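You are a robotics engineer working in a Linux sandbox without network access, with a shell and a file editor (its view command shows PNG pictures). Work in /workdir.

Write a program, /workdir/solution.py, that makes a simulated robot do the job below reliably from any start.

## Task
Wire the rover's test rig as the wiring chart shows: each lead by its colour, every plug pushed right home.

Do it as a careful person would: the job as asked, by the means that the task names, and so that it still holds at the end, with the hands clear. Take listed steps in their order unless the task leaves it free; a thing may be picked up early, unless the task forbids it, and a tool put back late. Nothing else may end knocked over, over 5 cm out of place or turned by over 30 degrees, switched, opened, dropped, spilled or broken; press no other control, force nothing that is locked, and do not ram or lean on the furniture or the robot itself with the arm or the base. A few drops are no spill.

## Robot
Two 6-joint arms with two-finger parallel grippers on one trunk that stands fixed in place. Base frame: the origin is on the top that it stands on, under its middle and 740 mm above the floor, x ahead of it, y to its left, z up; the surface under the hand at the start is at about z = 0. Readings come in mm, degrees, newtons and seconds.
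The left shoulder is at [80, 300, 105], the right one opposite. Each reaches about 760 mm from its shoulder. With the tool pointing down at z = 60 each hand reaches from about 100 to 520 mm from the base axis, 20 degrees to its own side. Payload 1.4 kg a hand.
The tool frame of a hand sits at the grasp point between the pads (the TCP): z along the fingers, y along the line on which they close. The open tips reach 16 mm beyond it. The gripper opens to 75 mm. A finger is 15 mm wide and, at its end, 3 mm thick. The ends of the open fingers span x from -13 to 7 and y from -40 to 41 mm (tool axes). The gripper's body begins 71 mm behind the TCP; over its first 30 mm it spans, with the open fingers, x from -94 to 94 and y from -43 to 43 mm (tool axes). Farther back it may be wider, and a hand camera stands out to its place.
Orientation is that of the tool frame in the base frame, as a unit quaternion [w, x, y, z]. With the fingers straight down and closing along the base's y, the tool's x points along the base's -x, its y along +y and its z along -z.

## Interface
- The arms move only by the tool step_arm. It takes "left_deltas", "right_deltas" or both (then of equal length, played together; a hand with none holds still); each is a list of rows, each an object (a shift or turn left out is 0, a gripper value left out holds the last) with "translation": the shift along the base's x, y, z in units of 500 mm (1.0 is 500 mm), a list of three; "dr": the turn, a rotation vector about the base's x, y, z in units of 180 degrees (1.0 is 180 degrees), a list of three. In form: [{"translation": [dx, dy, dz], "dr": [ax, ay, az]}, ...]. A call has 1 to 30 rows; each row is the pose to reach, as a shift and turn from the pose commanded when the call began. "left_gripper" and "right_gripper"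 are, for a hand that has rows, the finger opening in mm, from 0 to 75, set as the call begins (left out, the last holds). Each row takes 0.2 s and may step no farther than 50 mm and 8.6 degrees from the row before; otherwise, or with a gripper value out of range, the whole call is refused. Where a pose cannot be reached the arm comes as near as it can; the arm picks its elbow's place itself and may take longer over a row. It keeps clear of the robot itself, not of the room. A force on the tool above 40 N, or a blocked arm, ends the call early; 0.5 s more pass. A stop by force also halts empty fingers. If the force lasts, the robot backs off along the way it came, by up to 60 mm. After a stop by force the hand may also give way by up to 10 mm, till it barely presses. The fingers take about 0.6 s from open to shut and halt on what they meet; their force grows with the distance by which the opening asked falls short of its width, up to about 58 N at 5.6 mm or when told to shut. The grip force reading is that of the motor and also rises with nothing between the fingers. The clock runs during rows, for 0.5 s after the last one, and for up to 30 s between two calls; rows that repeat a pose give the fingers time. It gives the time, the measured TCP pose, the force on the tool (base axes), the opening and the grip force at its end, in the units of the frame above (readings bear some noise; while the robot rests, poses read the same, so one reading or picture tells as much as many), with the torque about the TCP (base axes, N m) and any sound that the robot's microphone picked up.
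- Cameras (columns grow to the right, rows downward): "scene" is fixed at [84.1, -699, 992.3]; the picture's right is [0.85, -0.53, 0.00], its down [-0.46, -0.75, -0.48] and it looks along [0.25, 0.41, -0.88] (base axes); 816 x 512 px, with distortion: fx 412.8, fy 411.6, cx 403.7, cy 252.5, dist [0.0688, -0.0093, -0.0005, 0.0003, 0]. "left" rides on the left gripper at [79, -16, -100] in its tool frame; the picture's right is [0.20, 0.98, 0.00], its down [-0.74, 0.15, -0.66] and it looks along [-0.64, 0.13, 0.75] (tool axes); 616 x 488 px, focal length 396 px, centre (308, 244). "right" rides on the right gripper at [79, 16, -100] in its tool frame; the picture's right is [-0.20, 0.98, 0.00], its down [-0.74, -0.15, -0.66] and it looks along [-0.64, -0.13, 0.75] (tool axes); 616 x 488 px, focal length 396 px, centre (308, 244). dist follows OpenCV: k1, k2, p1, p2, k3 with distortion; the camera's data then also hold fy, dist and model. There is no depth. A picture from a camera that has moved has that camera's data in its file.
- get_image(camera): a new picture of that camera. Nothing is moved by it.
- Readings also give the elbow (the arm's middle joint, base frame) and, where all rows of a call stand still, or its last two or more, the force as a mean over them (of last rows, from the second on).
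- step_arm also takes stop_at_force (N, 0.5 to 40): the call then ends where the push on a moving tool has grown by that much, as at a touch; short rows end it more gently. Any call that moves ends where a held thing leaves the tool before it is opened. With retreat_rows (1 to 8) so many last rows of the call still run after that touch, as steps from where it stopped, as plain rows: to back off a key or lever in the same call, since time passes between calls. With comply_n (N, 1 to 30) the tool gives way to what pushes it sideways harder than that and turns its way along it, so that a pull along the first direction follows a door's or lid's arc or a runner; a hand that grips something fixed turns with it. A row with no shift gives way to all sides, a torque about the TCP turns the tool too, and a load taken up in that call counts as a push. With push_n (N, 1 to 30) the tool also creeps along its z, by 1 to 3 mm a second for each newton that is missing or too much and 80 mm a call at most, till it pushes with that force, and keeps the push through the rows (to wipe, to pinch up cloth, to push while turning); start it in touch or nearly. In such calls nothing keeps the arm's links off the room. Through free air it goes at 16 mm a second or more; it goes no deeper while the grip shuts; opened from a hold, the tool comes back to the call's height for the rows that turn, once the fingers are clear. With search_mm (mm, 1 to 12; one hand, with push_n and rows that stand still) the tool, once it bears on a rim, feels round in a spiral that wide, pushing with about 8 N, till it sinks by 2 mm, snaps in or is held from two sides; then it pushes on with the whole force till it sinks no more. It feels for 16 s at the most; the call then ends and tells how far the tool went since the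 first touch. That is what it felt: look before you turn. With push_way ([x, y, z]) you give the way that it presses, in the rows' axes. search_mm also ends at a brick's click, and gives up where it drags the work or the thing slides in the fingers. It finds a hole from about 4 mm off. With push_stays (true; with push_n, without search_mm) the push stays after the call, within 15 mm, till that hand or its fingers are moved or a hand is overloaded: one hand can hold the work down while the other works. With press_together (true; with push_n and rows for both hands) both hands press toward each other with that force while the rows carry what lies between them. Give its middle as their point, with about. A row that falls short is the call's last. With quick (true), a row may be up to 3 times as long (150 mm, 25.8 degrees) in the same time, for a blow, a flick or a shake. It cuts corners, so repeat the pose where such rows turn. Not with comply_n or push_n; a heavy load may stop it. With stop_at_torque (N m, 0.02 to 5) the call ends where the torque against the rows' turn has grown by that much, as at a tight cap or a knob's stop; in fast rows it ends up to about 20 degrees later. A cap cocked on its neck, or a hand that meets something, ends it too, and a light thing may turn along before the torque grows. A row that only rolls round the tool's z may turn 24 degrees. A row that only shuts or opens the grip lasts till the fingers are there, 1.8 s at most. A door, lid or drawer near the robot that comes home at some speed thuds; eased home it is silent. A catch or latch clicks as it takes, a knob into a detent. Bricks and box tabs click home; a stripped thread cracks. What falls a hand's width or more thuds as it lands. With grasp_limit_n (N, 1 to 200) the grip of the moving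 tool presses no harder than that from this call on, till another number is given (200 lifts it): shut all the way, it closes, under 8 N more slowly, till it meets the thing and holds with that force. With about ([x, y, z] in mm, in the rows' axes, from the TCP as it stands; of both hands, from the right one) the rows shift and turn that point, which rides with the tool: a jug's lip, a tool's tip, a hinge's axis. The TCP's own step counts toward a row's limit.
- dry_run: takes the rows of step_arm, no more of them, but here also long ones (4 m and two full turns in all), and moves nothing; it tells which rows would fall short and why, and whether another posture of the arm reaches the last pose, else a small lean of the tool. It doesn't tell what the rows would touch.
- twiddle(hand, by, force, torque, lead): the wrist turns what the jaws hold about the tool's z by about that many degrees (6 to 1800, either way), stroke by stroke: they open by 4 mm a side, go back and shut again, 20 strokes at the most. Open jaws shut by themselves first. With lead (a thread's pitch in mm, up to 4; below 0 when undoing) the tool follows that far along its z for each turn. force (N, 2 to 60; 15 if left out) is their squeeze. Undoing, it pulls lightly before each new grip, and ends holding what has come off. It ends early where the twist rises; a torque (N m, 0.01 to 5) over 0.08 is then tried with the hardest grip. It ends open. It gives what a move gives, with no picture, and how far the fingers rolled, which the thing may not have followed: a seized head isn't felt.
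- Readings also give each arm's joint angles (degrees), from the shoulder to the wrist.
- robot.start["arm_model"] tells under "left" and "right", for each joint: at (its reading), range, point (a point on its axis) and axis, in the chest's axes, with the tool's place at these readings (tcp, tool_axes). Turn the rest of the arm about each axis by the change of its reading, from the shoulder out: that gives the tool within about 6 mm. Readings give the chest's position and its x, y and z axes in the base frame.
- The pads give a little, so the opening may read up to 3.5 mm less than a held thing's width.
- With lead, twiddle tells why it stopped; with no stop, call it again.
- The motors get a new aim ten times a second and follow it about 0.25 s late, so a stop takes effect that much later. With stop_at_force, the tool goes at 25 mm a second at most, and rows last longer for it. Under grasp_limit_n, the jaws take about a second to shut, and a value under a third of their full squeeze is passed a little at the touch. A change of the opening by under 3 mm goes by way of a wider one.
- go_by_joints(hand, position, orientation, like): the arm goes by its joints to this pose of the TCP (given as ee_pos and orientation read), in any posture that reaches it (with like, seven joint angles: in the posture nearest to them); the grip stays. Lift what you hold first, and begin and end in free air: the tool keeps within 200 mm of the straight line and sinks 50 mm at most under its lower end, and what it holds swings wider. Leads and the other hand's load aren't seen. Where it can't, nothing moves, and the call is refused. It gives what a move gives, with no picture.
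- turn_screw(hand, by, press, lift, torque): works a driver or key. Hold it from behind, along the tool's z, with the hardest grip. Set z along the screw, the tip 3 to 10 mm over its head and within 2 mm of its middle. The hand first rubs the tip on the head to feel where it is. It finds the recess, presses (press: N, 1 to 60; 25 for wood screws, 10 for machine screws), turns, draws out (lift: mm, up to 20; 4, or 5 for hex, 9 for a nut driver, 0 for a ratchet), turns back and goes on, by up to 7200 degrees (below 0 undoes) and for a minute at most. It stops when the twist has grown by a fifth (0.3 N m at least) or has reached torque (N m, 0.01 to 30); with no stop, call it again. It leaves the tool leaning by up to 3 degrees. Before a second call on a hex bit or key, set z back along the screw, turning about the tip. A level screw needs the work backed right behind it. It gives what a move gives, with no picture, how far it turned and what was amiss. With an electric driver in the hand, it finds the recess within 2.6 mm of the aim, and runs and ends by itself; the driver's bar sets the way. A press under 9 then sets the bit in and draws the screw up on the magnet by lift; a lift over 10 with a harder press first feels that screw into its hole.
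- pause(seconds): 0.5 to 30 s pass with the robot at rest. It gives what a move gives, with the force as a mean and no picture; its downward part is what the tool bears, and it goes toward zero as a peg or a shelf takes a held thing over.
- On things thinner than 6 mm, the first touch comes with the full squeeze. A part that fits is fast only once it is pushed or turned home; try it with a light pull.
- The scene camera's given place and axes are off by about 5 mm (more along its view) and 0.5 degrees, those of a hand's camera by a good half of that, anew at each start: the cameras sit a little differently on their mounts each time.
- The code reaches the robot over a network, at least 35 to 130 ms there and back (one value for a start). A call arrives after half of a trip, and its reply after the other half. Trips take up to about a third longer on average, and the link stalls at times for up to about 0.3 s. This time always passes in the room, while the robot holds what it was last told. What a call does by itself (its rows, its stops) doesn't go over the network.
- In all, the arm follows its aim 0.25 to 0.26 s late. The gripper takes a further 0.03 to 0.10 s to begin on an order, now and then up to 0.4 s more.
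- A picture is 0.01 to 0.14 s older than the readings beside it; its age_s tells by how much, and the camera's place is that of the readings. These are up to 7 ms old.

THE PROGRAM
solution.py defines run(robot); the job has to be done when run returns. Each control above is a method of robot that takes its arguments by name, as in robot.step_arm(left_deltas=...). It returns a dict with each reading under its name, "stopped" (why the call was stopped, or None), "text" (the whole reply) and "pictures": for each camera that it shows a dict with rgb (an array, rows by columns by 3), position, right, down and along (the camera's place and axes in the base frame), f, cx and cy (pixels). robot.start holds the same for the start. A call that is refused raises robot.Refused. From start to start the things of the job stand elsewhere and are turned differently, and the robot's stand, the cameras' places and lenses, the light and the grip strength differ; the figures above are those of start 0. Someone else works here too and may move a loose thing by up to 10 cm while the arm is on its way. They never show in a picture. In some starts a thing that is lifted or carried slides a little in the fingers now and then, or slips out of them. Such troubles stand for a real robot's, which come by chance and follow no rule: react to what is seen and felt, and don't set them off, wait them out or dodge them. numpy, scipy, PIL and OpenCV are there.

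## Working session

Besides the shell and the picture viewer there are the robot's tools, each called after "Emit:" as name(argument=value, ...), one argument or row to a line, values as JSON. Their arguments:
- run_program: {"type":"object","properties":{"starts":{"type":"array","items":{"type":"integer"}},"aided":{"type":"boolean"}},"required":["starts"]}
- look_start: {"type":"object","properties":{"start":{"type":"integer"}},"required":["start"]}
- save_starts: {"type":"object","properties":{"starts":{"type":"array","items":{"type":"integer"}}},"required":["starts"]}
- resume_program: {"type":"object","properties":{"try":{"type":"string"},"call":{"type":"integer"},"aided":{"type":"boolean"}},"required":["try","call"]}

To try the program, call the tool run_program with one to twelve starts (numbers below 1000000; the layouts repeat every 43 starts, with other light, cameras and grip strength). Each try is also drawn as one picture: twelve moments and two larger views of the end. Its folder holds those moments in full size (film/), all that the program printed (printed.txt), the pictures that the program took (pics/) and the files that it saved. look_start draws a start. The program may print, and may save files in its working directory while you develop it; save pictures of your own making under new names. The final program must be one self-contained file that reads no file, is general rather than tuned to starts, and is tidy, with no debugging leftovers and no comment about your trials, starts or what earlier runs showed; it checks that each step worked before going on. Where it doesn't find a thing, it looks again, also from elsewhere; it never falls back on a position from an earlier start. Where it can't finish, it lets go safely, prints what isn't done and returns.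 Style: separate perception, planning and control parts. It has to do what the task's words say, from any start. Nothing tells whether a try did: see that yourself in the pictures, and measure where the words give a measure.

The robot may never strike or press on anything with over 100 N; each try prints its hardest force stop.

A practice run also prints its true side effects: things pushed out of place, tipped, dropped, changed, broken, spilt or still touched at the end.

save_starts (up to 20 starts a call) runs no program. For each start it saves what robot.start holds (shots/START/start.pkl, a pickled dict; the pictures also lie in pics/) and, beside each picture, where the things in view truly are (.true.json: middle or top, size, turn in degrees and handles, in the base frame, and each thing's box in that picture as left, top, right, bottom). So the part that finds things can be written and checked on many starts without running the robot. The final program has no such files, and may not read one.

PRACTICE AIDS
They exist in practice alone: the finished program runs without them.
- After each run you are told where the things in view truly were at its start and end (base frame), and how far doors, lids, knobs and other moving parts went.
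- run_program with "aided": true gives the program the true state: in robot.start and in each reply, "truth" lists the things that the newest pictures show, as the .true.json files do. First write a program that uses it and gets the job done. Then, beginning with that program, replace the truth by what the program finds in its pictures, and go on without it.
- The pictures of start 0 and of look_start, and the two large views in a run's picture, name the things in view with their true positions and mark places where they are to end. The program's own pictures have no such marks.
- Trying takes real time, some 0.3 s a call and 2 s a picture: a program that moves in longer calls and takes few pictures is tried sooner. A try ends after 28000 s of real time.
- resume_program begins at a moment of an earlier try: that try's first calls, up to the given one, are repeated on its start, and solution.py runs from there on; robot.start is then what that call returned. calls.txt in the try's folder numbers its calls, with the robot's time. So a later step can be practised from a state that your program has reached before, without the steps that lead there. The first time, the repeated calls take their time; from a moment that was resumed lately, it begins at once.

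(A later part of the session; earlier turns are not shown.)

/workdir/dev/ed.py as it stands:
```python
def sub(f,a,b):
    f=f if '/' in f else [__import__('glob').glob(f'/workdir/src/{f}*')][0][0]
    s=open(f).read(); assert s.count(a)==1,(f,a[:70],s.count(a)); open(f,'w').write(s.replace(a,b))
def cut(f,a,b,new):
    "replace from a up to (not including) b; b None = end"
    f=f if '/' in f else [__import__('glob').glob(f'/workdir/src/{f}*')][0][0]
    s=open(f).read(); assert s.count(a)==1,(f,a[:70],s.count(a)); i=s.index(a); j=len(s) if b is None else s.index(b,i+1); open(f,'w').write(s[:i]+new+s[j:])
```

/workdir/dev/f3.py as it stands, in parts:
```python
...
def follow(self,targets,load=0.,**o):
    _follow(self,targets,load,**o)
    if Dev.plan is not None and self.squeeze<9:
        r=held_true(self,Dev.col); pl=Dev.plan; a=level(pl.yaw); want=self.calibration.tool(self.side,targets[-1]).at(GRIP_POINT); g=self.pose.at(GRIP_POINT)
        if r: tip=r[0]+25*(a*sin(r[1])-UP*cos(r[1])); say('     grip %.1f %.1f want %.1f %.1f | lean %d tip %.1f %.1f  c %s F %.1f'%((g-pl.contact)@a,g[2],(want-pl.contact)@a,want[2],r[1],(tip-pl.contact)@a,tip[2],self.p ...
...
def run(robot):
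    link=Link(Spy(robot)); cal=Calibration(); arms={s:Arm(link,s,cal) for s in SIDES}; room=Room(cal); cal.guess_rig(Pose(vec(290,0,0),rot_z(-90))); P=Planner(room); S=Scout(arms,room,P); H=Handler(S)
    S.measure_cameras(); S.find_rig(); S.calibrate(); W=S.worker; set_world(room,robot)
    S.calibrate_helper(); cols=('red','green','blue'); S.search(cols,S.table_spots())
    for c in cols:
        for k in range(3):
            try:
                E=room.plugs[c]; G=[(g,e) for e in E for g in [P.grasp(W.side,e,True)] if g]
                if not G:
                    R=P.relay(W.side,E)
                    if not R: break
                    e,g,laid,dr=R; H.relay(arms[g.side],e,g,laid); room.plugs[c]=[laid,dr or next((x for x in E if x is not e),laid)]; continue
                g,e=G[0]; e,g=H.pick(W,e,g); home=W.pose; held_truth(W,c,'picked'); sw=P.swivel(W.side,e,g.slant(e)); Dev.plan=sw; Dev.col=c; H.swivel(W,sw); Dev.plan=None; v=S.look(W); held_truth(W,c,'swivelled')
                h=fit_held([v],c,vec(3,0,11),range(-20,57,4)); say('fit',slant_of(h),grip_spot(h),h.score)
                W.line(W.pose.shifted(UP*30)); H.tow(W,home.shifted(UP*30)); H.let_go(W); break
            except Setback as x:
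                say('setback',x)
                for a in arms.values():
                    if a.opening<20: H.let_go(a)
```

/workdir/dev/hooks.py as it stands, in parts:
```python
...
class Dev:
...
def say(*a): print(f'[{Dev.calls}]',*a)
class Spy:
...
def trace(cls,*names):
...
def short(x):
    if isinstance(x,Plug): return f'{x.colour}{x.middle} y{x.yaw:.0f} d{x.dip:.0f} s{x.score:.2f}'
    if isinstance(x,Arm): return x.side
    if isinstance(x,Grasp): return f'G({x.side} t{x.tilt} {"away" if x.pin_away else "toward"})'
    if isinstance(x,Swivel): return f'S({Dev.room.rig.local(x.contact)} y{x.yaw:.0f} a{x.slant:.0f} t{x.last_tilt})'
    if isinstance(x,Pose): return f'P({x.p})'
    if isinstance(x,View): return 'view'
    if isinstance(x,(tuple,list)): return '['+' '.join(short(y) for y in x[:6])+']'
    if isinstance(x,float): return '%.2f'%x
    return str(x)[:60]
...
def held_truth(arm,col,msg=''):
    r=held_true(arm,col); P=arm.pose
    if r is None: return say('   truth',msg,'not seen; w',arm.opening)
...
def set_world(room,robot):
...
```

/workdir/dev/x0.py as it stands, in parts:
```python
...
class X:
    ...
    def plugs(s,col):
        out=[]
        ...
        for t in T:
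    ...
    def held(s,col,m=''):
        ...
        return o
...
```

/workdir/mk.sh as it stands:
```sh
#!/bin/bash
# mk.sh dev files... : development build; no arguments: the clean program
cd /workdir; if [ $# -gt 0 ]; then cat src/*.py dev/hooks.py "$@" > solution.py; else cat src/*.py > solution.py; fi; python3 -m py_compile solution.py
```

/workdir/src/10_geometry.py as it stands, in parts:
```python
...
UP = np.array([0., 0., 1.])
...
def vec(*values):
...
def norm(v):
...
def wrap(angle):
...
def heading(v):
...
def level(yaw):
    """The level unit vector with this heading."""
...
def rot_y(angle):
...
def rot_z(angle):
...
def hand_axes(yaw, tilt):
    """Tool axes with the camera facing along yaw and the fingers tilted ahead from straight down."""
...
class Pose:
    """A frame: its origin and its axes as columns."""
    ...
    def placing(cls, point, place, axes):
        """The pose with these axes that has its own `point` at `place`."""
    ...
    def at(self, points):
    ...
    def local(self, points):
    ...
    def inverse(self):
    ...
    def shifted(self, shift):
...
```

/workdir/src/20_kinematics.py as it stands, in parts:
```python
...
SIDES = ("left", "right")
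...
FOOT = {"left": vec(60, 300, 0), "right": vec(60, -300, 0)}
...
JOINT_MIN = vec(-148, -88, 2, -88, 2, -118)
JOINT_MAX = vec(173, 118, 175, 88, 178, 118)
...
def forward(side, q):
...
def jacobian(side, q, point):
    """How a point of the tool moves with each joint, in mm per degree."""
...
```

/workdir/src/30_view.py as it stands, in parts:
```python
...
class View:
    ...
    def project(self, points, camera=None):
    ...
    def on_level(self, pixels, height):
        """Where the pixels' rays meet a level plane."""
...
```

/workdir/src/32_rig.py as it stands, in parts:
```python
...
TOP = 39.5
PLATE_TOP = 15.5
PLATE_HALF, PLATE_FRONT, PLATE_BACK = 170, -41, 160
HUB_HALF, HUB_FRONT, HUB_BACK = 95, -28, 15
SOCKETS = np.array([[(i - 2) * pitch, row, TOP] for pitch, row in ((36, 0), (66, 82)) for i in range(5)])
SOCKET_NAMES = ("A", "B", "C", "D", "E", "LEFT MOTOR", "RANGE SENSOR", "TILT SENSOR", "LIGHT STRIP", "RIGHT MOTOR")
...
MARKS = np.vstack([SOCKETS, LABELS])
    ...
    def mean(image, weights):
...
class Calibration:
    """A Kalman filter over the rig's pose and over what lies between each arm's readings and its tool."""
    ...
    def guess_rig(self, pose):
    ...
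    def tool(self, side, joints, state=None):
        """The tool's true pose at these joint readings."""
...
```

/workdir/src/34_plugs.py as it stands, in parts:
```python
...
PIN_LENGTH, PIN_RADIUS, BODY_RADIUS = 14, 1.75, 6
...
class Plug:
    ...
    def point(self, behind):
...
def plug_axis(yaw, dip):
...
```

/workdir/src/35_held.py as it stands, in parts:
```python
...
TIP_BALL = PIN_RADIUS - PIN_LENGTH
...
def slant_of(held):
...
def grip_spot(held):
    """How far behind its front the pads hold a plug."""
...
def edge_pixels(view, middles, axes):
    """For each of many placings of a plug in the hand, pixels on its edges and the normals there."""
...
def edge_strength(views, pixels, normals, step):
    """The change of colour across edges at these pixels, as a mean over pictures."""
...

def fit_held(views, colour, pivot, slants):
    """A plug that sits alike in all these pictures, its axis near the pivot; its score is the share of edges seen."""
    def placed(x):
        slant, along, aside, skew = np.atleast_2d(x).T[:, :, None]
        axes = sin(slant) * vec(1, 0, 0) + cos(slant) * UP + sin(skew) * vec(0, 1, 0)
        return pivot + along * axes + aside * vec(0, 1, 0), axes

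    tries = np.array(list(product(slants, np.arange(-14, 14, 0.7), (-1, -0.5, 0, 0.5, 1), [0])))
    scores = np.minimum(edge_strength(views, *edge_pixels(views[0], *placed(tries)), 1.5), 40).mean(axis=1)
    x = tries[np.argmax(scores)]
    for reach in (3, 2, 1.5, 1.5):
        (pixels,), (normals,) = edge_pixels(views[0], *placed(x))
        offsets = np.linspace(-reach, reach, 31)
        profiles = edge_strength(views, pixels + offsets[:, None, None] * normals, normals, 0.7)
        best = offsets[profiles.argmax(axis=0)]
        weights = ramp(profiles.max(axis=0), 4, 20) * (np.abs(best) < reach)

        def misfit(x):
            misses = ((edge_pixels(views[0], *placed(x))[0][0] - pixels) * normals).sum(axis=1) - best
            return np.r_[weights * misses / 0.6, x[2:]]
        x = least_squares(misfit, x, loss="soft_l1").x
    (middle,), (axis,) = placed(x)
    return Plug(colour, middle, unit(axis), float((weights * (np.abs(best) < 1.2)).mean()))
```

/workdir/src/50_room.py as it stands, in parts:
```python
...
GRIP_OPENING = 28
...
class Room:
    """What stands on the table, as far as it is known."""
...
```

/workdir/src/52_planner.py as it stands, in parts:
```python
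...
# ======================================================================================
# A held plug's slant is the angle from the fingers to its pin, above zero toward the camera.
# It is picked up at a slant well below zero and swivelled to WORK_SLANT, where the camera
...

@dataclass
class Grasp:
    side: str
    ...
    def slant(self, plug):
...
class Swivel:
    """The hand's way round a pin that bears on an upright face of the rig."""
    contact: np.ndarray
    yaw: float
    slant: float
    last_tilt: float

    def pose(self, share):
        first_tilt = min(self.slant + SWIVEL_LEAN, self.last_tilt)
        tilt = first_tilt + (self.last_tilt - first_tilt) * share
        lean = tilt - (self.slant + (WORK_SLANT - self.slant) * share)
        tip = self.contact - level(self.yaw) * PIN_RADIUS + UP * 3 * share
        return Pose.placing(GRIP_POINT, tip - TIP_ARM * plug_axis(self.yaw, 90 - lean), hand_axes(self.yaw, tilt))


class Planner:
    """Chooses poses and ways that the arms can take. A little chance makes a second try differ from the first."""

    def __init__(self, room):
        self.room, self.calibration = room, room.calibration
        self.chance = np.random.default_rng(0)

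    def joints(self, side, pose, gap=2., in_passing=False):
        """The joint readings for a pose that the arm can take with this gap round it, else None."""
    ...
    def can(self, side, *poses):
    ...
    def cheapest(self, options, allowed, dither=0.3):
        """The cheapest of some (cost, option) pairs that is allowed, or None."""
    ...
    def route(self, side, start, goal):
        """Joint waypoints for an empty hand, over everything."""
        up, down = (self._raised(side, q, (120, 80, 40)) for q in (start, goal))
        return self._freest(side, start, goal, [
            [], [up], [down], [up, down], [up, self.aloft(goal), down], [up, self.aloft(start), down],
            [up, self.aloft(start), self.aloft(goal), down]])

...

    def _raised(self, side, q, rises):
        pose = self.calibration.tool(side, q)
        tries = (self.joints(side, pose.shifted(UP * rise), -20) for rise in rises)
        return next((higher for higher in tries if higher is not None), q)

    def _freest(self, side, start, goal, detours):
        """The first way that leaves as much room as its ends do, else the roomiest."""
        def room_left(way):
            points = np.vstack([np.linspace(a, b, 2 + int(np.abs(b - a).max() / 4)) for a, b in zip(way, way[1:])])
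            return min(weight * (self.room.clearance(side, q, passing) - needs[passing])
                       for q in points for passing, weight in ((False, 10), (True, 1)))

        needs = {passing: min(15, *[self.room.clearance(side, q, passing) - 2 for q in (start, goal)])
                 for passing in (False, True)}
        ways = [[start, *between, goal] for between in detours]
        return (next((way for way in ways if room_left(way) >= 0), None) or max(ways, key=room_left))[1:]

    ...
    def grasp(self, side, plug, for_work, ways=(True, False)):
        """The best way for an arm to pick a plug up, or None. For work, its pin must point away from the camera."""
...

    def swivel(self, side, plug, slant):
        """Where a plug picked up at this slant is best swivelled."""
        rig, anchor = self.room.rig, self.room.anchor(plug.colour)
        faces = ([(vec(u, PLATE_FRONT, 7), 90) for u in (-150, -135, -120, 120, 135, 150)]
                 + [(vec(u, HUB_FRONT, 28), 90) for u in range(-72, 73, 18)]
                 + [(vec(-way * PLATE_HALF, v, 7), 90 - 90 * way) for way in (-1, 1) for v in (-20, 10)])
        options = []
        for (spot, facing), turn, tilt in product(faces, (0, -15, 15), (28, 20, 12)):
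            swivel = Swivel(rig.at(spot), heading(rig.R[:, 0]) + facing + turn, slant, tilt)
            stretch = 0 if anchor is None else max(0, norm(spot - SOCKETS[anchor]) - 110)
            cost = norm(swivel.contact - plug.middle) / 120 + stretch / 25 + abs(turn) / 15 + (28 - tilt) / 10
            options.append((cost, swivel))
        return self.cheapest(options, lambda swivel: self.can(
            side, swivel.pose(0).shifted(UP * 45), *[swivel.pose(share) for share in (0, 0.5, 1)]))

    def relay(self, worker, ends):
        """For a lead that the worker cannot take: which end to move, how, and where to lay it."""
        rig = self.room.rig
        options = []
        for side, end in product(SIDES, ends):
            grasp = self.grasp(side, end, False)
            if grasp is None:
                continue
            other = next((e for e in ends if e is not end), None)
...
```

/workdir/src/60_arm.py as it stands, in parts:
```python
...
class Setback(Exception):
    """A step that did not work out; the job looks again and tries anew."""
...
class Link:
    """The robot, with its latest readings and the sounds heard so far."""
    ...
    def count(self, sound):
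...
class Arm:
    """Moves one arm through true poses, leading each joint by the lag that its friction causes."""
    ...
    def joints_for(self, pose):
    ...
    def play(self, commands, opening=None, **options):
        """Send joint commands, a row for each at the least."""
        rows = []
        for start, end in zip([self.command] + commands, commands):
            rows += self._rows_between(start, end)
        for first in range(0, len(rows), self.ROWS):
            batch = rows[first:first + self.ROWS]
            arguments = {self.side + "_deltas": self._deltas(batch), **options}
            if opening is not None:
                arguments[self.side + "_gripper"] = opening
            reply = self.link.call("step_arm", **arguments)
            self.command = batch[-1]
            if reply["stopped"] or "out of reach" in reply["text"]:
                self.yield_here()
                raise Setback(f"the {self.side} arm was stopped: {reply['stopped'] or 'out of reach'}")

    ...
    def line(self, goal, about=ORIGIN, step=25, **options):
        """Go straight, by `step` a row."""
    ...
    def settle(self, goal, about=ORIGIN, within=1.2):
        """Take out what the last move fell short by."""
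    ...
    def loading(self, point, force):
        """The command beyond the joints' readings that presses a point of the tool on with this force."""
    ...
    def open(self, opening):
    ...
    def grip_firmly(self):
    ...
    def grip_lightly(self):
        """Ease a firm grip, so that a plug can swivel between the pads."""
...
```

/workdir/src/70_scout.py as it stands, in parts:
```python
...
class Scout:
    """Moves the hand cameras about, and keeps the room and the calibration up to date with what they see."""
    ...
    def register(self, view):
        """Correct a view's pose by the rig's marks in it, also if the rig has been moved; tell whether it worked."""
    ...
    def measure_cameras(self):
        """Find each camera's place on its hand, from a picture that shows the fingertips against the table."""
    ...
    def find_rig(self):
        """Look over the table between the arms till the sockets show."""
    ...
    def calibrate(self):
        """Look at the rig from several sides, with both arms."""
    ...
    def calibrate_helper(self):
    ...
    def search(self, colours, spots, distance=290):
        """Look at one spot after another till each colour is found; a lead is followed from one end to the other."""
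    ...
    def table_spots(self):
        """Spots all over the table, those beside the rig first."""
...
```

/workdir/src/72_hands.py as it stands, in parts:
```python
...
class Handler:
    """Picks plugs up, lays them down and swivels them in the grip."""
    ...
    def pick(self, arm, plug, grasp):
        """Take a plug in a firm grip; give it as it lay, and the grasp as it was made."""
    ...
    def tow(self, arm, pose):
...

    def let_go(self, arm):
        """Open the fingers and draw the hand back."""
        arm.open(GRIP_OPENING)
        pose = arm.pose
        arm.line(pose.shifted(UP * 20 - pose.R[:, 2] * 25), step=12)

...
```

```bash
cd /workdir; python3 - <<'E'
exec(open('dev/ed.py').read())
cut('52','    def _raised(','    def _freest','''    def _raised(self, side, q, rises):
        """The joints of the tool raised by the first of these rises that the arm allows, tilting it if need be."""
        pose = self.calibration.tool(side, q)
        tries = (self.joints(side, Pose(pose.p + UP * rise, pose.R @ rot_y(tilt)), -20)
                 for rise in rises for tilt in (0, -8, 8, -16, 16))
        return next((higher for higher in tries if higher is not None), q)

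''')
sub('60','''        for start, end in zip([self.command] + commands, commands):
''','''        commands = [np.clip(command, JOINT_MIN + 1, JOINT_MAX - 1) for command in commands]
        for start, end in zip([self.command] + commands, commands):
''')
sub('dev/f3.py',"cols=('red','green','blue')","cols=('green','blue','red','yellow')")
E
./mk.sh dev/f3.py && python3 -c "import solution" && echo ok
```

```text
ok
```

Emit:
run_program(
  starts=[12],
  aided=true,
)

```text
start 12: the program ran to its end; ended at 407 s after 264 calls; force stops 0; side effects: none; picture: runs/037_start12/film.png
truly, at the start (base frame, mm): yellow patch lead middle [338.0, 108.0, 3.0]; yellow jack plug middle [184.0, 108.0, 6.0], turned -90.0 degrees; yellow jack plug middle [490.0, 112.0, 6.0], turned -88.0 degrees; red patch lead middle [331.0, -541.0, 3.0]; red jack plug middle [186.0, -589.0, 6.0], turned -72.0 degrees; red jack plug middle [477.0, -494.0, 6.0], turned -72.0 degrees; white patch lead middle [457.0, 88.0, 3.0]; white jack plug middle [314.0, 36.0, 6.0], turned -70.0 degrees; white jack plug middle [601.0, 142.0, 6.0], turned -70.0 degrees; green patch lead middle [478.0, -595.0, 3.0]; green jack plug middle [328.0, -564.0, 6.0], turned -96.0 degrees; green jack plug middle [625.0, -636.0, 6.0], turned -106.0 degrees; blue patch lead middle [301.0, 290.0, 3.0]; blue jack plug middle [151.0, 260.0, 6.0], turned -78.0 degrees; blue jack plug middle [451.0, 322.0, 6.0], turned -78.0 degrees; test rig middle [339.0, -196.0, 22.0], turned -96.0 degrees
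truly, at the end (base frame, mm): yellow patch lead middle [230.0, 102.0, 5.0]; yellow jack plug middle [207.0, 133.0, 6.0], turned 22.0 degrees; yellow jack plug middle [360.0, 62.0, 6.0], turned -87.0 degrees; red patch lead middle [226.0, -566.0, 9.0]; red jack plug middle [181.0, -559.0, 6.0], turned -85.0 degrees; red jack plug middle [345.0, -493.0, 6.0], turned 130.0 degrees; white patch lead middle [457.0, 79.0, 4.0]; white jack plug middle [314.0, 24.0, 6.0], turned -75.0 degrees; white jack plug middle [600.0, 133.0, 6.0], turned -69.0 degrees; green patch lead middle [280.0, -484.0, 3.0]; green jack plug middle [128.0, -487.0, 6.0], turned -92.0 degrees; green jack plug middle [426.0, -513.0, 6.0], turned -117.0 degrees; blue patch lead middle [247.0, 86.0, 5.0]; blue jack plug middle [118.0, 166.0, 6.0], turned -126.0 degrees; blue jack plug middle [376.0, 5.0, 7.0], turned -122.0 degrees; test rig middle [339.0, -195.0, 22.0], turned -96.0 degrees
.90683238742532 7.3771160435702186 0.35216784477233887
[166] > pick right red[ 196.2 -593.6    6.4] y-161 d0 s0.87 G(right t33 away)
[180]   < pick [red[ 195.3 -588.4    6.6] y-161 d-2 s0.81 G(right t33 away)] 1s
[181]    truth picked centre in tool [-5.7 -1.2 16. ] slant -58 (or 124) w 10.7 56.6
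[181] > swivel right S([170.  10.   7.] y85 a-59 t28)
[190]      grip -22.7 25.1 want -22.7 25.9 | lean 48 tip 0.9 5.3  c [-4.6 12.6] F 5.9
[192]      grip -23.7 29.3 want -21.0 28.0 | lean 51 tip 0.8 10.3  c [-4.4 13.2] F 5.0
[194]      grip -19.5 31.0 want -19.1 30.0 | lean 39 tip 0.2 8.6  c [-3.  13.4] F 5.4
[196]      grip -19.9 32.6 want -17.1 31.8 | lean 41 tip -0.2 11.1  c [-2.1 13.2] F 5.7
[198]      grip -19.7 33.0 want -15.0 33.4 | lean 43 tip 0.4 12.7  c [-1.8 12.8] F 6.2
[200]      grip -13.8 35.0 want -12.8 34.9 | lean 32 tip -0.3 10.8  c [ 1.5 13.5] F 5.2
[202]      grip -9.8 35.9 want -10.5 36.1 | lean 25 tip 0.1 9.3  c [ 2.8 14. ] F 5.5
[204]      grip -7.1 37.0 want -8.1 37.2 | lean 21 tip -0.5 8.7  c [ 5.2 14.1] F 5.4
[206]      grip -4.2 37.7 want -5.7 38.0 | lean 17 tip -0.2 8.1  c [ 6.6 14. ] F 5.3
[211]    truth swivelled centre in tool [ 5.8  1.9 15.5] slant 10 (or 46) w 10.8 56.7
[211] fit 11.233727285187891 19.29910056506958 0.8303706049919128
[216] > pick right yellow[183.5 113.3   6.2] y-180 d0 s0.86 G(right t18 away)
[230]   < pick [yellow[183.  105.9   8.2] y-178 d-3 s0.79 G(right t18 away)] 2s
[231]    truth picked centre in tool [-2.   0.6 14.4] slant -72 (or 108) w 11.0 56.9
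[231] > swivel right S([-135.  -41.    7.] y-5 a-75 t28)
[238]      grip -22.1 26.0 want -22.7 25.9 | lean 45 tip 0.8 1.3  c [-6.8 14.3] F 5.3
[240]      grip -25.1 25.7 want -21.0 28.0 | lean 51 tip 1.7 3.3  c [-8.3 14. ] F 5.8
[242]      grip -24.6 29.1 want -19.1 30.0 | lean 53 tip 1.4 8.0  c [-6.4 14.8] F 5.0
[244]      grip -22.9 30.0 want -17.1 31.8 | lean 51 tip 1.8 8.3  c [-5.1 15.7] F 4.7
[246]      grip -11.1 31.3 want -15.0 33.4 | lean 25 tip 0.7 0.3  c [-0.  18.8] F 4.6
[248]      grip -10.1 34.4 want -12.8 34.9 | lean 22 tip 0.5 2.8  c [ 0.9 19. ] F 4.1
[250]      grip -9.3 35.3 want -10.5 36.1 | lean 20 tip 0.8 2.5  c [ 1.8 19.9] F 5.2
[252]      grip -8.0 36.0 want -8.1 37.2 | lean 18 tip -0.0 2.2  c [ 4.3 19.9] F 4.5
[254]      grip -6.3 36.6 want -5.7 38.0 | lean 15 tip 0.8 1.9  c [ 5.3 20.2] F 4.2
[259]    truth swivelled centre in tool [ 4.1  1.  19. ] slant 14 (or 42) w 11.0 56.7
[259] fit 12.976113990645386 20.84746874796263 0.8194540143013
```

```bash
cd /workdir; cut -c1-150 runs/037_start12/printed.txt | head -60
```

```text
[19] rig error [ 1.4 -3.   0. ] -0.8
[31]    ! left hand out of reach, approached as far as the arm can: row 7 (row 7: the arm would meet the robot's body; short by 4.0 mm and 1.0 degrees
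[41] > relay right green[ 341.6 -570.5    5.2] y174 d0 s0.80 G(right t9 toward) green[ 147.5 -497.4    6. ] y160 d-0 s0.00
[41] > pick right green[ 341.6 -570.5    5.2] y174 d0 s0.80 G(right t9 toward)
[51]   < pick [green[ 341.9 -568.2    5.1] y174 d1 s0.83 G(right t9 toward)] 1s
[55] > pick right green[ 428.4 -577.2    5.8] y-16 d0 s0.00 G(right t33 away)
[65]   < pick [green[ 424.1 -592.7    4. ] y-19 d-1 s0.72 G(right t33 away)] 1s
[66]    truth picked centre in tool [ 5.6  3.8 12.5] slant -57 (or 123) w 10.8 57.0
[66] > swivel right S([170.  10.   7.] y85 a-58 t28)
[74]      grip -21.8 24.7 want -22.7 25.9 | lean 52 tip 0.1 6.6  c [-1.6 12.8] F 5.4
[76]      grip -22.8 28.7 want -21.0 28.0 | lean 56 tip 1.1 12.0  c [-2.4 12.9] F 5.5
[78]      grip -23.2 30.8 want -19.1 30.0 | lean 59 tip 0.8 15.1  c [-1.7 13.2] F 5.8
[80]      grip -11.4 32.6 want -17.1 31.8 | lean 67 tip 14.4 20.2  c [-1.6 13.4] F 5.6
[82]      grip -12.1 31.2 want -15.0 33.4 | lean 71 tip 14.8 20.9  c [-1.9 13.3] F 5.6
[84]      grip -10.2 32.9 want -12.8 34.9 | lean 76 tip 17.6 25.0  c [-1.9 13.2] F 6.1
[86]      grip -10.5 34.3 want -10.5 36.1 | lean 80 tip 17.9 27.7  c [-1.9 13.9] F 5.6
[88]      grip -7.8 35.7 want -8.1 37.2 | lean 84 tip 21.4 31.4  c [-2.3 13.8] F 5.7
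[90]      grip -5.6 36.5 want -5.7 38.0 | lean 89 tip 22.5 34.6  c [-1.  13.2] F 5.8
[95]    truth swivelled centre in tool [-0.5  1.4 13.3] slant -61 (or 117) w 10.7 56.5
[95] fit 34.61178771818777 10.192980617661714 0.36425378918647766
[99] > relay left blue[440.4 332.6   5.3] y14 d0 s0.71 G(left t9 away) blue[377.8  33.3   6. ] y-20 d-0 s0.00
[99] > pick left blue[440.4 332.6   5.3] y14 d0 s0.71 G(left t9 away)
[115]   < pick [blue[430.5 323.6   0.7] y12 d-0 s0.81 G(left t0 away)] 1s
[119] > pick right blue[377.8  33.3   6. ] y-20 d-0 s0.00 G(right t33 away)
[132]   < pick [blue[382.8  29.8   3.4] y-25 d-0 s0.82 G(right t33 away)] 2s
[133]    truth picked centre in tool [-3.7 -0.7 15.6] slant -53 (or 119) w 10.7 56.4
[133] > swivel right S([-135.  -41.    7.] y-5 a-57 t28)
[141]      grip -19.8 26.0 want -22.7 25.9 | lean 45 tip 0.7 6.3  c [-2.1 12. ] F 5.8
[143]      grip -20.6 25.3 want -21.0 28.0 | lean 49 tip 1.0 6.6  c [-1.9 12.6] F 5.9
[145]      grip -21.1 26.5 want -19.1 30.0 | lean 53 tip 1.2 9.0  c [-1.4 13. ] F 5.5
[147]      grip -21.9 28.9 want -17.1 31.8 | lean 57 tip 1.3 13.4  c [-1.1 12.5] F 5.7
[149]      grip -21.8 29.3 want -15.0 33.4 | lean 61 tip 1.2 14.9  c [ 0.2 13. ] F 5.2
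[151]      grip -5.1 33.7 want -12.8 34.9 | lean 69 tip 20.1 22.0  c [-0.1 13.6] F 5.7
[153]      grip -5.9 34.5 want -10.5 36.1 | lean 73 tip 21.1 24.7  c [-1.1 13.9] F 6.4
[155]      grip -6.9 35.3 want -8.1 37.2 | lean 77 tip 20.7 27.4  c [-1.  13.9] F 5.7
[157]      grip -5.5 35.6 want -5.7 38.0 | lean 81 tip 22.0 29.1  c [-0.3 14.1] F 6.0
[162]    truth swivelled centre in tool [-1.9  1.6 12. ] slant -54 (or 108) w 10.7 57.1
[162] fit 44.90683238742532 7.3771160435702186 0.35216784477233887
[166] > pick right red[ 196.2 -593.6    6.4] y-161 d0 s0.87 G(right t33 away)
[180]   < pick [red[ 195.3 -588.4    6.6] y-161 d-2 s0.81 G(right t33 away)] 1s
[181]    truth picked centre in tool [-5.7 -1.2 16. ] slant -58 (or 124) w 10.7 56.6
[181] > swivel right S([170.  10.   7.] y85 a-59 t28)
[190]      grip -22.7 25.1 want -22.7 25.9 | lean 48 tip 0.9 5.3  c [-4.6 12.6] F 5.9
[192]      grip -23.7 29.3 want -21.0 28.0 | lean 51 tip 0.8 10.3  c [-4.4 13.2] F 5.0
[194]      grip -19.5 31.0 want -19.1 30.0 | lean 39 tip 0.2 8.6  c [-3.  13.4] F 5.4
[196]      grip -19.9 32.6 want -17.1 31.8 | lean 41 tip -0.2 11.1  c [-2.1 13.2] F 5.7
[198]      grip -19.7 33.0 want -15.0 33.4 | lean 43 tip 0.4 12.7  c [-1.8 12.8] F 6.2
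[200]      grip -13.8 35.0 want -12.8 34.9 | lean 32 tip -0.3 10.8  c [ 1.5 13.5] F 5.2
[202]      grip -9.8 35.9 want -10.5 36.1 | lean 25 tip 0.1 9.3  c [ 2.8 14. ] F 5.5
[204]      grip -7.1 37.0 want -8.1 37.2 | lean 21 tip -0.5 8.7  c [ 5.2 14.1] F 5.4
[206]      grip -4.2 37.7 want -5.7 38.0 | lean 17 tip -0.2 8.1  c [ 6.6 14. ] F 5.3
[211]    truth swivelled centre in tool [ 5.8  1.9 15.5] slant 10 (or 46) w 10.8 56.7
[211] fit 11.233727285187891 19.29910056506958 0.8303706049919128
[216] > pick right yellow[183.5 113.3   6.2] y-180 d0 s0.86 G(right t18 away)
[230]   < pick [yellow[183.  105.9   8.2] y-178 d-3 s0.79 G(right t18 away)] 2s
[231]    truth picked centre in tool [-2.   0.6 14.4] slant -72 (or 108) w 11.0 56.9
[231] > swivel right S([-135.  -41.    7.] y-5 a-75 t28)
[238]      grip -22.1 26.0 want -22.7 25.9 | lean 45 tip 0.8 1.3  c [-6.8 14.3] F 5.3
[240]      grip -25.1 25.7 want -21.0 28.0 | lean 51 tip 1.7 3.3  c [-8.3 14. ] F 5.8
[242]      grip -24.6 29.1 want -19.1 30.0 | lean 53 tip 1.4 8.0  c [-6.4 14.8] F 5.0
```

```bash
cd /workdir; python3 - <<'E'
exec(open('dev/ed.py').read())
cut('52',"# A held plug's slant is","@dataclass\nclass Grasp",'''# A plug is picked up at a slant well below zero, and swivelled in the grip till the camera
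# sees its pin and a hand that is tilted a little holds it upright.

WORK_SLANTS = (-4, 36)
PIVOT = vec(3, 0, 10.5)           # where a swivelled plug's axis passes between the pads
SWIVEL_RADIUS, LAST_LEAN = 26, 20


''')
cut('52','''    """The hand's way round a pin''','class Planner','''    """The hand's way round a pin that bears on the foot of an upright face of the rig.

    The hand first goes ahead till the plug is nearly upright, and then tilts about the plug.
    """
    corner: np.ndarray
    yaw: float
    slant: float
    last_tilt: float

    def poses(self):
        first_lean = np.clip(-10 - self.slant, LAST_LEAN + 5, 50)
        first_tilt = self.slant + first_lean
        stages = ([(lean, first_tilt) for lean in np.arange(first_lean, LAST_LEAN + 3, -8)]
                  + [(LAST_LEAN, tilt) for tilt in np.linspace(first_tilt, self.last_tilt, 7)])
        tip = self.corner - level(self.yaw) * PIN_RADIUS + UP * 5.5
        return [Pose.placing(PIVOT, tip - SWIVEL_RADIUS * plug_axis(self.yaw, 90 - lean), hand_axes(self.yaw, tilt))
                for lean, tilt in stages]


''')
cut('52','    def swivel(self','    def relay(','''    def swivel(self, side, colour, spot, slant):
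        """Where a plug that is held at this slant near a spot is best swivelled."""
        rig, anchor = self.room.rig, self.room.anchor(colour)
        faces = ([(vec(u, PLATE_FRONT, 0), 90) for u in (-150, -135, -120, 120, 135, 150)]
                 + [(vec(u, HUB_FRONT, PLATE_TOP + 3), 90) for u in range(-72, 73, 18)]
                 + [(vec(-way * PLATE_HALF, v, 0), 90 - 90 * way) for way in (-1, 1) for v in (-20, 10)])
        options = []
        for (corner, facing), turn, tilt in product(faces, (0, -15, 15), (38, 32, 26)):
            swivel = Swivel(rig.at(corner), heading(rig.R[:, 0]) + facing + turn, slant, tilt)
            stretch = 0 if anchor is None else max(0, norm(corner - SOCKETS[anchor]) - 110)
            cost = norm(swivel.corner - spot) / 120 + stretch / 25 + abs(turn) / 15 + (38 - tilt) / 8
            options.append((cost, swivel))

        def allowed(swivel):
            poses = swivel.poses()
            return self.can(side, poses[0].shifted(UP * 40), poses[0], poses[-4], poses[-1], poses[-1].shifted(UP * 25))
        return self.cheapest(options, allowed)

    def upright(self, side, mount, held, socket):
        """Tool axes that hold a plug upright over a socket, with room to spare and the rig's marks in sight."""
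        rig = self.room.rig
        hole = rig.at(SOCKETS[socket])
        options = []
        for turn, lean in product(range(-75, 76, 15), (0, -3, 3)):
            axes = hand_axes(heading(rig.R[:, 1]) + turn, slant_of(held) + lean)
            seen = (Pose.placing(held.tip, hole, axes) @ mount).local(rig.at(MARKS))
            in_sight = (np.abs(seen[:, :2] / seen[:, 2:] + vec(0, 0.2)) < vec(0.68, 0.36)).all(axis=1).sum()
            twist = abs(wrap(heading(rig.R[:, 1]) + turn - heading(hole - FOOT[side])))
            options.append((abs(turn) / 40 + twist / 60 + abs(lean) + max(0, 8 - in_sight) / 4, axes))
        return self.cheapest(options, lambda axes: self.can(
            side, *[Pose.placing(held.tip, hole + UP * rise, axes) for rise in (-PIN_LENGTH, 5, 30)]))

''')
sub('52','    def _raised(self, side, q, rises):','    def raised(self, side, q, rises):')
s=open('src/52_planner.py').read().replace('self._raised(','self.raised('); open('src/52_planner.py','w').write(s)
cut('72','    def let_go(','    def relay(','''    def lift(self, arm, *rises):
        arm.follow([self.planner.raised(arm.side, arm.joints, rises)])

    def let_go(self, arm):
        """Open the fingers and draw the hand back."""
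        arm.open(GRIP_OPENING)
        pose = arm.pose
        arm.line(pose.shifted(UP * 12 - pose.R[:, 2] * 15), step=12)
        self.lift(arm, 30, 15)

''')
cut('72','    def swivel(self',None,'''    def swivel(self, arm, colour, slant):
        """Turn the held plug toward the camera: its pin bears on the rig while the hand circles round it."""
        plan = self.planner.swivel(arm.side, colour, arm.pose.p, slant)
        if plan is None:
            raise Setback(f"there is no room to swivel the {colour} plug")
        self.tow(arm, plan.poses()[0].shifted(UP * 28 - level(plan.yaw) * 12))
        before = self.room.rig
        self.scout.look(arm)
        moved = self.room.rig @ before.inverse()
        poses, ahead = [moved @ pose for pose in plan.poses()], moved.R @ level(plan.yaw)
        arm.line(poses[0].shifted(-ahead * 9), PIVOT, 8)
        arm.settle(poses[0].shifted(-ahead * 9), PIVOT, 1.5)
        arm.grip_lightly()
        push = 0.8
        for pose in poses:
            for _ in range(5):
                arm.follow([arm.joints_for(pose)], load=arm.loading(PIVOT, ahead * push))
                behind = (pose.at(PIVOT) - arm.pose.at(PIVOT)) @ ahead
                push = np.clip(push + np.clip(0.15 * behind, -0.5, 0.5), 0.3, 3.5)
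                if behind < 3:
                    break
        arm.grip_firmly()
        arm.line(arm.pose.shifted(-ahead * 6))
        self.lift(arm, 55 - plan.corner[2], 40, 25)


''')
E
cat > src/74_insert.py <<'E'
class Insertion:
    """Puts the held plug into a socket.

    The joints stop a little at random, but the readings tell where. So the tip is set over the hole by
    repeated run-ups of two joints and let down by the shoulder alone. Each miss is measured in a picture.
    """

    TURRET, SHOULDER, WRIST = 0, 1, 3
    TRIES = 12

    def __init__(self, handler, arm, colour, socket):
        self.handler, self.scout, self.planner = handler, handler.scout, handler.planner
        self.arm, self.colour, self.socket = arm, colour, socket
        self.pivot, self.views, self.held = PIVOT, [], None
        self.lags = [arm.LAG]

    @property
    def hole(self):
        return self.scout.room.rig.at(SOCKETS[self.socket])

    @property
    def ball(self):
        """The middle of the pin's round tip, in the tool frame."""
        return self.held.point(TIP_BALL)

    def look(self):
        """Take a picture and fit the held plug to it, and to the earlier ones unless it has slid since."""
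        view = self.arm.look()
        registered = self.scout.register(view)
        fresh = fit_held([view], self.colour, self.pivot, range(-24, 57, 4))
        pooled = fit_held(self.views[-4:] + [view], self.colour, self.pivot, range(-24, 57, 4)) if self.views else fresh
        if edge_match(view, pooled) < 0.85 * edge_match(view, fresh) and fresh.score > 0.6:
            self.views, pooled = [], fresh
        self.views.append(view)
        self.held = pooled
        return view, registered

    def run(self):
        axes = self.planner.upright(self.arm.side, self.arm.mount, self.held, self.socket)
        if axes is None:
            raise Setback(f"socket {SOCKET_NAMES[self.socket]} is out of reach")
        self.handler.tow(self.arm, Pose.placing(self.held.tip, self.hole + UP * 28, axes))
        self.look()
        aside = axes[:, 1] * 6
        hover = Pose.placing(self.held.tip, self.hole + UP * 9 + aside, axes)
        self.arm.line(hover, self.held.tip, 8)
        self.arm.settle(hover, self.held.tip, 2)
        tip = self.ball
        goal = self._read(tip) + self.hole + aside + UP * PIN_RADIUS - self.arm.pose.at(tip)
        for attempt in range(self.TRIES):
            aimed = self._aim(tip, goal, 0.3 if attempt else 1.5)
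            if self._lower(tip, goal[2] - (2.5 if attempt else 12)) and attempt:
                return self._push_home()
            landed = self._measure_landing()
            goal = self._landing(aimed, tip, self._read(tip)[2]) + self.hole + UP * PIN_RADIUS - landed
            self._rise(tip, goal[2] + 3.5)
        raise Setback(f"the {self.colour} plug would not go into socket {SOCKET_NAMES[self.socket]}")

    def _read(self, point):
        """Where the readings put a point of the tool."""
        return forward(self.arm.side, self.arm.joints).at(point)

    def _landing(self, q, tip, height):
        """Where, by the readings, the shoulder alone brings the tip down to a height."""
        spot, way = forward(self.arm.side, q).at(tip), jacobian(self.arm.side, q, tip)[:, self.SHOULDER]
        return spot + way * (height - spot[2]) / way[2]

    def _aim(self, tip, goal, within):
        """Run up with the turret and the wrist till the tip would land on the goal; give the joints' readings."""
        arm, steering = self.arm, [self.TURRET, self.SHOULDER, self.WRIST]
        for run_up in range(14):
            q = arm.joints
            slope = jacobian(arm.side, q, tip)[:, steering]
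            turns = np.zeros(6)
            turns[steering] = np.linalg.solve(slope, goal - self._landing(q, tip, goal[2]))
            off = np.zeros(6)
            off[steering] = np.abs(turns[steering]) * np.linalg.norm(slope[:2], axis=0)
            moving = (off > within * (1 + run_up / 12)) | (run_up == 0)
            moving &= np.isin(range(6), (self.TURRET, self.WRIST))
            if not moving.any():
                break
            lag, still = np.nanmean(self.lags[-12:] + [arm.LAG], axis=0), (arm.command + q) / 2
            back = np.minimum(turns, 0) - 0.5
            arm.play([np.where(moving, q + step, still)
                      for step in (back - lag, back - lag, back + lag, *[turns + lag] * 3)])
            self.lags.append(np.where(moving, arm.command - arm.joints, np.nan))
        return arm.joints

    def _lower(self, tip, floor):
        """Let the tip down till it bears on something; tell whether it got below the floor instead."""
        arm, shoulder = self.arm, np.eye(6)[self.SHOULDER]
        command = (arm.command + arm.joints) / 2
        command[self.SHOULDER] = arm.joints[self.SHOULDER] + arm.LAG[self.SHOULDER]
        free_lag = arm.LAG[self.SHOULDER] + 0.3
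        while True:
            height = self._read(tip)[2]
            command = command + 0.45 * shoulder
            arm.play([command - 0.22 * shoulder, command])
            lag = (command - arm.joints)[self.SHOULDER]
            if self._read(tip)[2] < floor:
                return True
            if height - self._read(tip)[2] > 1.6:
                free_lag = lag
            elif lag > min(free_lag + 0.8, 2.6):
                return False

    def _measure_landing(self):
        """Where the tip rests on the rig's top. That also tells how far from the camera the plug is."""
        view, registered = self.look()
        if not registered or self.held.score < 0.5:
            raise Setback(f"the {self.colour} plug and its socket could not be made out")
        landed = view.on_level(view.project(self.ball, view.mount), TOP + PIN_RADIUS)
        self.pivot = self.held.middle + view.tool.local(landed) - self.ball
        self.held = fit_held(self.views[-5:], self.colour, self.pivot, [slant_of(self.held)])
        return landed

    def _rise(self, tip, height):
        """Take the load off the tip and lift it by the shoulder."""
        arm = self.arm
        command = arm.joints
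        rate = jacobian(arm.side, command, tip)[2, self.SHOULDER]
        command[self.SHOULDER] -= arm.LAG[self.SHOULDER]
        for _ in range(5):
            short = height - self._read(tip)[2]
            if short < 1:
                return
            command[self.SHOULDER] += short / rate
            arm.play([command.copy()] * 2)

    def _push_home(self):
        """Press the plug straight down, harder and harder, till it snaps."""
        arm, tip = self.arm, self.ball
        start, snaps = arm.pose, arm.link.count("snap")
        for force in (2, 5, 8, 11, 14, 17, 20):
            depth = start.p[2] - arm.pose.p[2]
            arm.follow([arm.joints_for(start.shifted(-UP * (depth + 2.5)))], load=arm.loading(tip, -UP * force))
            if arm.link.count("snap") > snaps:
                break
        arm.play([arm.joints] * 2)
        if arm.link.count("snap") == snaps:
            raise Setback(f"the {self.colour} plug did not snap home")


E
python3 - <<'E'
exec(open('/workdir/dev/ed.py').read())
sub('35','def fit_held(','''def edge_match(view, held):
    """How strongly a picture shows the edges of a held plug."""
    return np.minimum(edge_strength([view], *edge_pixels(view, held.middle[None], held.axis[None]), 0.7), 30).mean()


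def fit_held(''')
sub('/workdir/dev/hooks.py',"f'S({Dev.room.rig.local(x.contact)}","f'S({Dev.room.rig.local(x.corner)}")
E
cat > dev/tr.py <<'E'
def after(cls,name,fn):
    f=getattr(cls,name)
    def g(self,*a,**k):
        r=f(self,*a,**k); fn(self,r,*a); return r
    setattr(cls,name,g)
def hs(h): return 'slant %.1f s %.1f mid %s sc %.2f'%(slant_of(h),grip_spot(h),h.middle,h.score)
after(Planner,'swivel',lambda s,r,*a: say('  plan',short(r)))
after(Insertion,'_aim',lambda s,r,tip,goal,w: say('    aim off',(s._landing(r,tip,goal[2])-goal)[:2],'h %.1f'%(s._read(tip)[2]-goal[2])))
after(Insertion,'_lower',lambda s,r,tip,floor: say('    lower',r,'%.1f'%(s._read(tip)[2]-floor),'lag',s.arm.command-s.arm.joints))
after(Insertion,'_measure_landing',lambda s,r: say('    landed',s.scout.room.rig.local(r)[:2]-SOCKETS[s.socket][:2],hs(s.held),len(s.views)))
after(Insertion,'_push_home',lambda s,r: say('    HOME depth %.1f'%(TOP-s.arm.pose.at(s.held.tip)[2])))
E
cat > dev/f4.py <<'E'
trace(Handler,'pick','relay','swivel')
WIRING=dict(blue=(4,9),white=(2,8),yellow=(0,7),red=(1,5),green=(3,6))
def run(robot):
    link=Link(Spy(robot)); cal=Calibration(); arms={s:Arm(link,s,cal) for s in SIDES}; room=Room(cal); cal.guess_rig(Pose(vec(290,0,0),rot_z(-90))); P=Planner(room); S=Scout(arms,room,P); H=Handler(S)
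    S.measure_cameras(); S.find_rig(); S.calibrate(); W=S.worker; set_world(room,robot)
    S.calibrate_helper(); cols=('red','green','yellow'); S.search(cols,S.table_spots())
    for c in cols:
      for sock in WIRING[c]:
        for k in range(4):
            try:
                if not room.plugs[c]:
                    a=room.anchor(c); S.search([c],[room.rig.at(SOCKETS[a]*vec(1,1,0)+level(t)*215+UP*15) for t in sorted(range(0,360,40),key=lambda t:abs(wrap(t-came)))] if a is not None else S.table_spots(),240); say('found',short(room.plugs[c]))
                    if not room.plugs[c]: break
                E=room.plugs[c]; G=[(g,e) for e in E for g in [P.grasp(W.side,e,True)] if g]
                if not G:
                    R=P.relay(W.side,E)
                    if not R: break
                    e,g,laid,dr=R; H.relay(arms[g.side],e,g,laid); room.plugs[c]=[laid,dr or next((x for x in E if x is not e),laid)]; continue
                g,e=G[0]; e,g=H.pick(W,e,g); came=heading(room.rig.local(e.middle)); room.plugs[c]=[]; held_truth(W,c,'picked'); H.swivel(W,c,g.slant(e)); held_truth(W,c,'swivelled')
                I=Insertion(H,W,c,sock); I.look(); say(hs(I.held)); I.run(); S.look(W); held_truth(W,c,'home'); room.seated[sock]=c; H.let_go(W); break
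            except Setback as x:
                say('setback',x); return
E
./mk.sh dev/tr.py dev/f4.py && python3 -c "import solution" && echo ok
```

```text
ok
```

Emit:
run_program(
  starts=[12],
  aided=true,
)

```text
start 12: the program ran to its end; ended at 228 s after 144 calls; force stops 0; side effects: rig green lead b is still touched; picture: runs/038_start12/film.png
truly, at the start (base frame, mm): yellow patch lead middle [338.0, 108.0, 3.0]; yellow jack plug middle [184.0, 108.0, 6.0], turned -90.0 degrees; yellow jack plug middle [490.0, 112.0, 6.0], turned -88.0 degrees; red patch lead middle [331.0, -541.0, 3.0]; red jack plug middle [186.0, -589.0, 6.0], turned -72.0 degrees; red jack plug middle [477.0, -494.0, 6.0], turned -72.0 degrees; white patch lead middle [457.0, 88.0, 3.0]; white jack plug middle [314.0, 36.0, 6.0], turned -70.0 degrees; white jack plug middle [601.0, 142.0, 6.0], turned -70.0 degrees; green patch lead middle [478.0, -595.0, 3.0]; green jack plug middle [328.0, -564.0, 6.0], turned -96.0 degrees; green jack plug middle [625.0, -636.0, 6.0], turned -106.0 degrees; blue patch lead middle [301.0, 290.0, 3.0]; blue jack plug middle [151.0, 260.0, 6.0], turned -78.0 degrees; blue jack plug middle [451.0, 322.0, 6.0], turned -78.0 degrees; test rig middle [339.0, -196.0, 22.0], turned -96.0 degrees
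truly, at the end (base frame, mm): yellow patch lead middle [338.0, 108.0, 3.0]; yellow jack plug middle [184.0, 108.0, 6.0], turned -90.0 degrees; yellow jack plug middle [490.0, 112.0, 6.0], turned -88.0 degrees; red patch lead middle [242.0, -158.0, 35.0]; red jack plug middle [283.0, -153.0, 51.0], turned 105.0 degrees; red jack plug middle [210.0, -272.0, 6.0], turned -10.0 degrees; white patch lead middle [457.0, 88.0, 3.0]; white jack plug middle [314.0, 36.0, 6.0], turned -70.0 degrees; white jack plug middle [601.0, 142.0, 6.0], turned -70.0 degrees; green patch lead middle [95.0, -449.0, 47.0]; green jack plug middle [122.0, -583.0, 6.0], turned 23.0 degrees; green jack plug middle [159.0, -372.0, 90.0], turned -95.0 degrees; blue patch lead middle [301.0, 290.0, 3.0]; blue jack plug middle [151.0, 260.0, 6.0], turned -78.0 degrees; blue jack plug middle [451.0, 322.0, 6.0], turned -78.0 degrees; test rig middle [339.0, -196.0, 22.0], turned -96.0 degrees
[19] rig error [-0.4 -3.1  0. ] -0.7
[37] > pick right red[ 194.3 -592.7    6.1] y-161 d0 s0.86 G(right t33 away)
[47]   < pick [red[ 194.6 -589.5    7.6] y-161 d-1 s0.79 G(right t33 away)] 1s
[48]    truth picked centre in tool [-5.2 -1.5 15.4] slant -58 (or 124) w 11.0 57.1
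[48] > swivel right red -58.32
[48]   plan S([ 72.  -28.   18.5] y-5 a-58 t38)
[70]    truth swivelled centre in tool [ 8.7  1.5 15.9] slant 10 (or 66) w 10.8 57.1
[71] slant 11.8 s 22.0 mid [ 4.1 -0.3 16. ] sc 0.67
[75]     aim off [-1.5  0.3] h 9.7
[84]     lower False 8.4 lag [-0.   2.   0.2  0.4 -0.3  0.3]
[85]     landed [-6.1 -6.3] slant 9.5 s 19.6 mid [ 5.8 -0.1 13.4] sc 0.84 3
[91]     aim off [-0.2 -0.5] h 3.9
[95]     lower True -0.2 lag [-0.   1.2 -0.1  0.5 -0.  -0.1]
[99]    ! heard: snap
[100]     HOME depth 13.5
[102]    truth home centre in tool [ 6.1  0.5 18.2] slant 7 (or 11) w 10.8 56.6
[108]    ! right hand out of reach, approached as far as the arm can: row 4 (row 4: the arm would meet the robot's body; short by 23.0 mm and 3.0 degrees)
[112] found [red[ 209.9 -264.5    6.6] y-99 d-5 s0.86]
[112] > relay right green[ 339.2 -569.8    5.1] y174 d-0 s0.80 G(right t9 toward) green[ 184.1 -591.2    6. ] y180 d-0 s0.00
[112] > pick right green[ 339.2 -569.8    5.1] y174 d-0 s0.80 G(right t9 toward)
[124]   < pick [green[ 341.  -565.3    4.6] y175 d1 s0.84 G(right t9 toward)] 1s
[129] > pick right green[ 474.7 -620.1    5.5] y-6 d0 s0.00 G(right t33 away)
[141]   < pick [green[ 475.7 -613.8    2.1] y-10 d-1 s0.75 G(right t33 away)] 1s
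[142]    truth picked centre in tool [ 4.3  1.5 11.9] slant -56 (or 124) w 10.9 57.0
[142] > swivel right green -57.70
[142]   plan S([ 72.  -28.   18.5] y-5 a-58 t38)
[143]    ! right hand out of reach, approached as far as the arm can: row 14 (row 14: the arm would meet the robot's body; short by 12.0 mm and 1.0 degrees)
[144]   SETBACK in swivel the right arm was stopped: out of reach
[144] setback the right arm was stopped: out of reach
```

View /workdir/runs/038_start12/film.png

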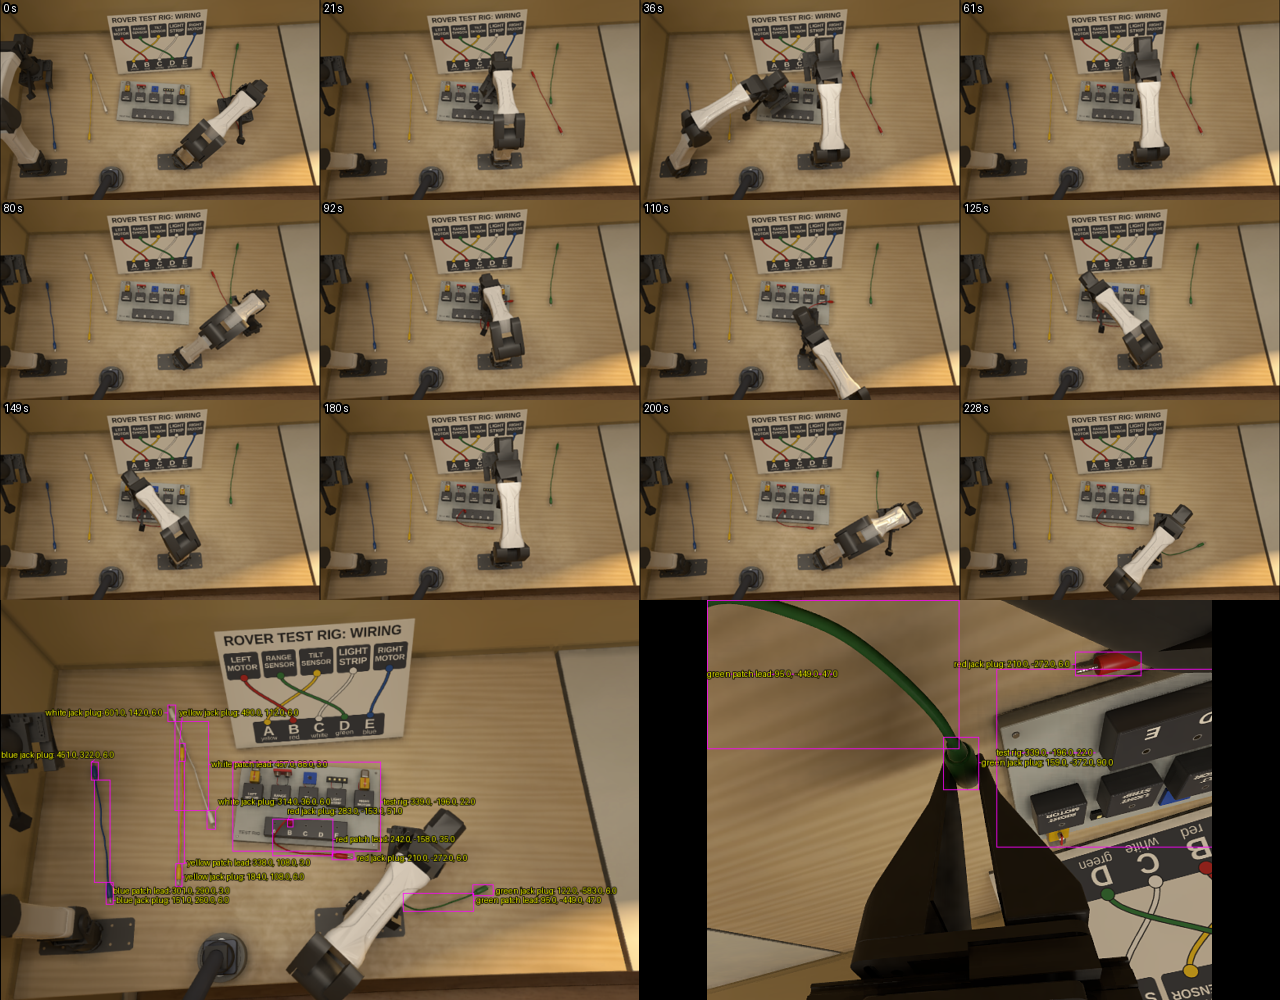

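```bash
cd /workdir; sed -n '106,110p;142,145p' runs/038_start12/calls.txt | cut -c1-300; grep -ho "the arm would[^;]*" runs/*/printed.txt | sort | uniq -c; grep -l dry_run dev/*.py
```

```text
106 163.4 s step_arm
107 163.6 s get_image
108 165.7 s step_arm
109 166.5 s go_by_joints
110 169.3 s step_arm
142 222.5 s get_image
143 226.9 s step_arm
144 227.8 s go_by_joints
      1 the arm would meet the other arm
     10 the arm would meet the robot's body
dev/hooks.py
```

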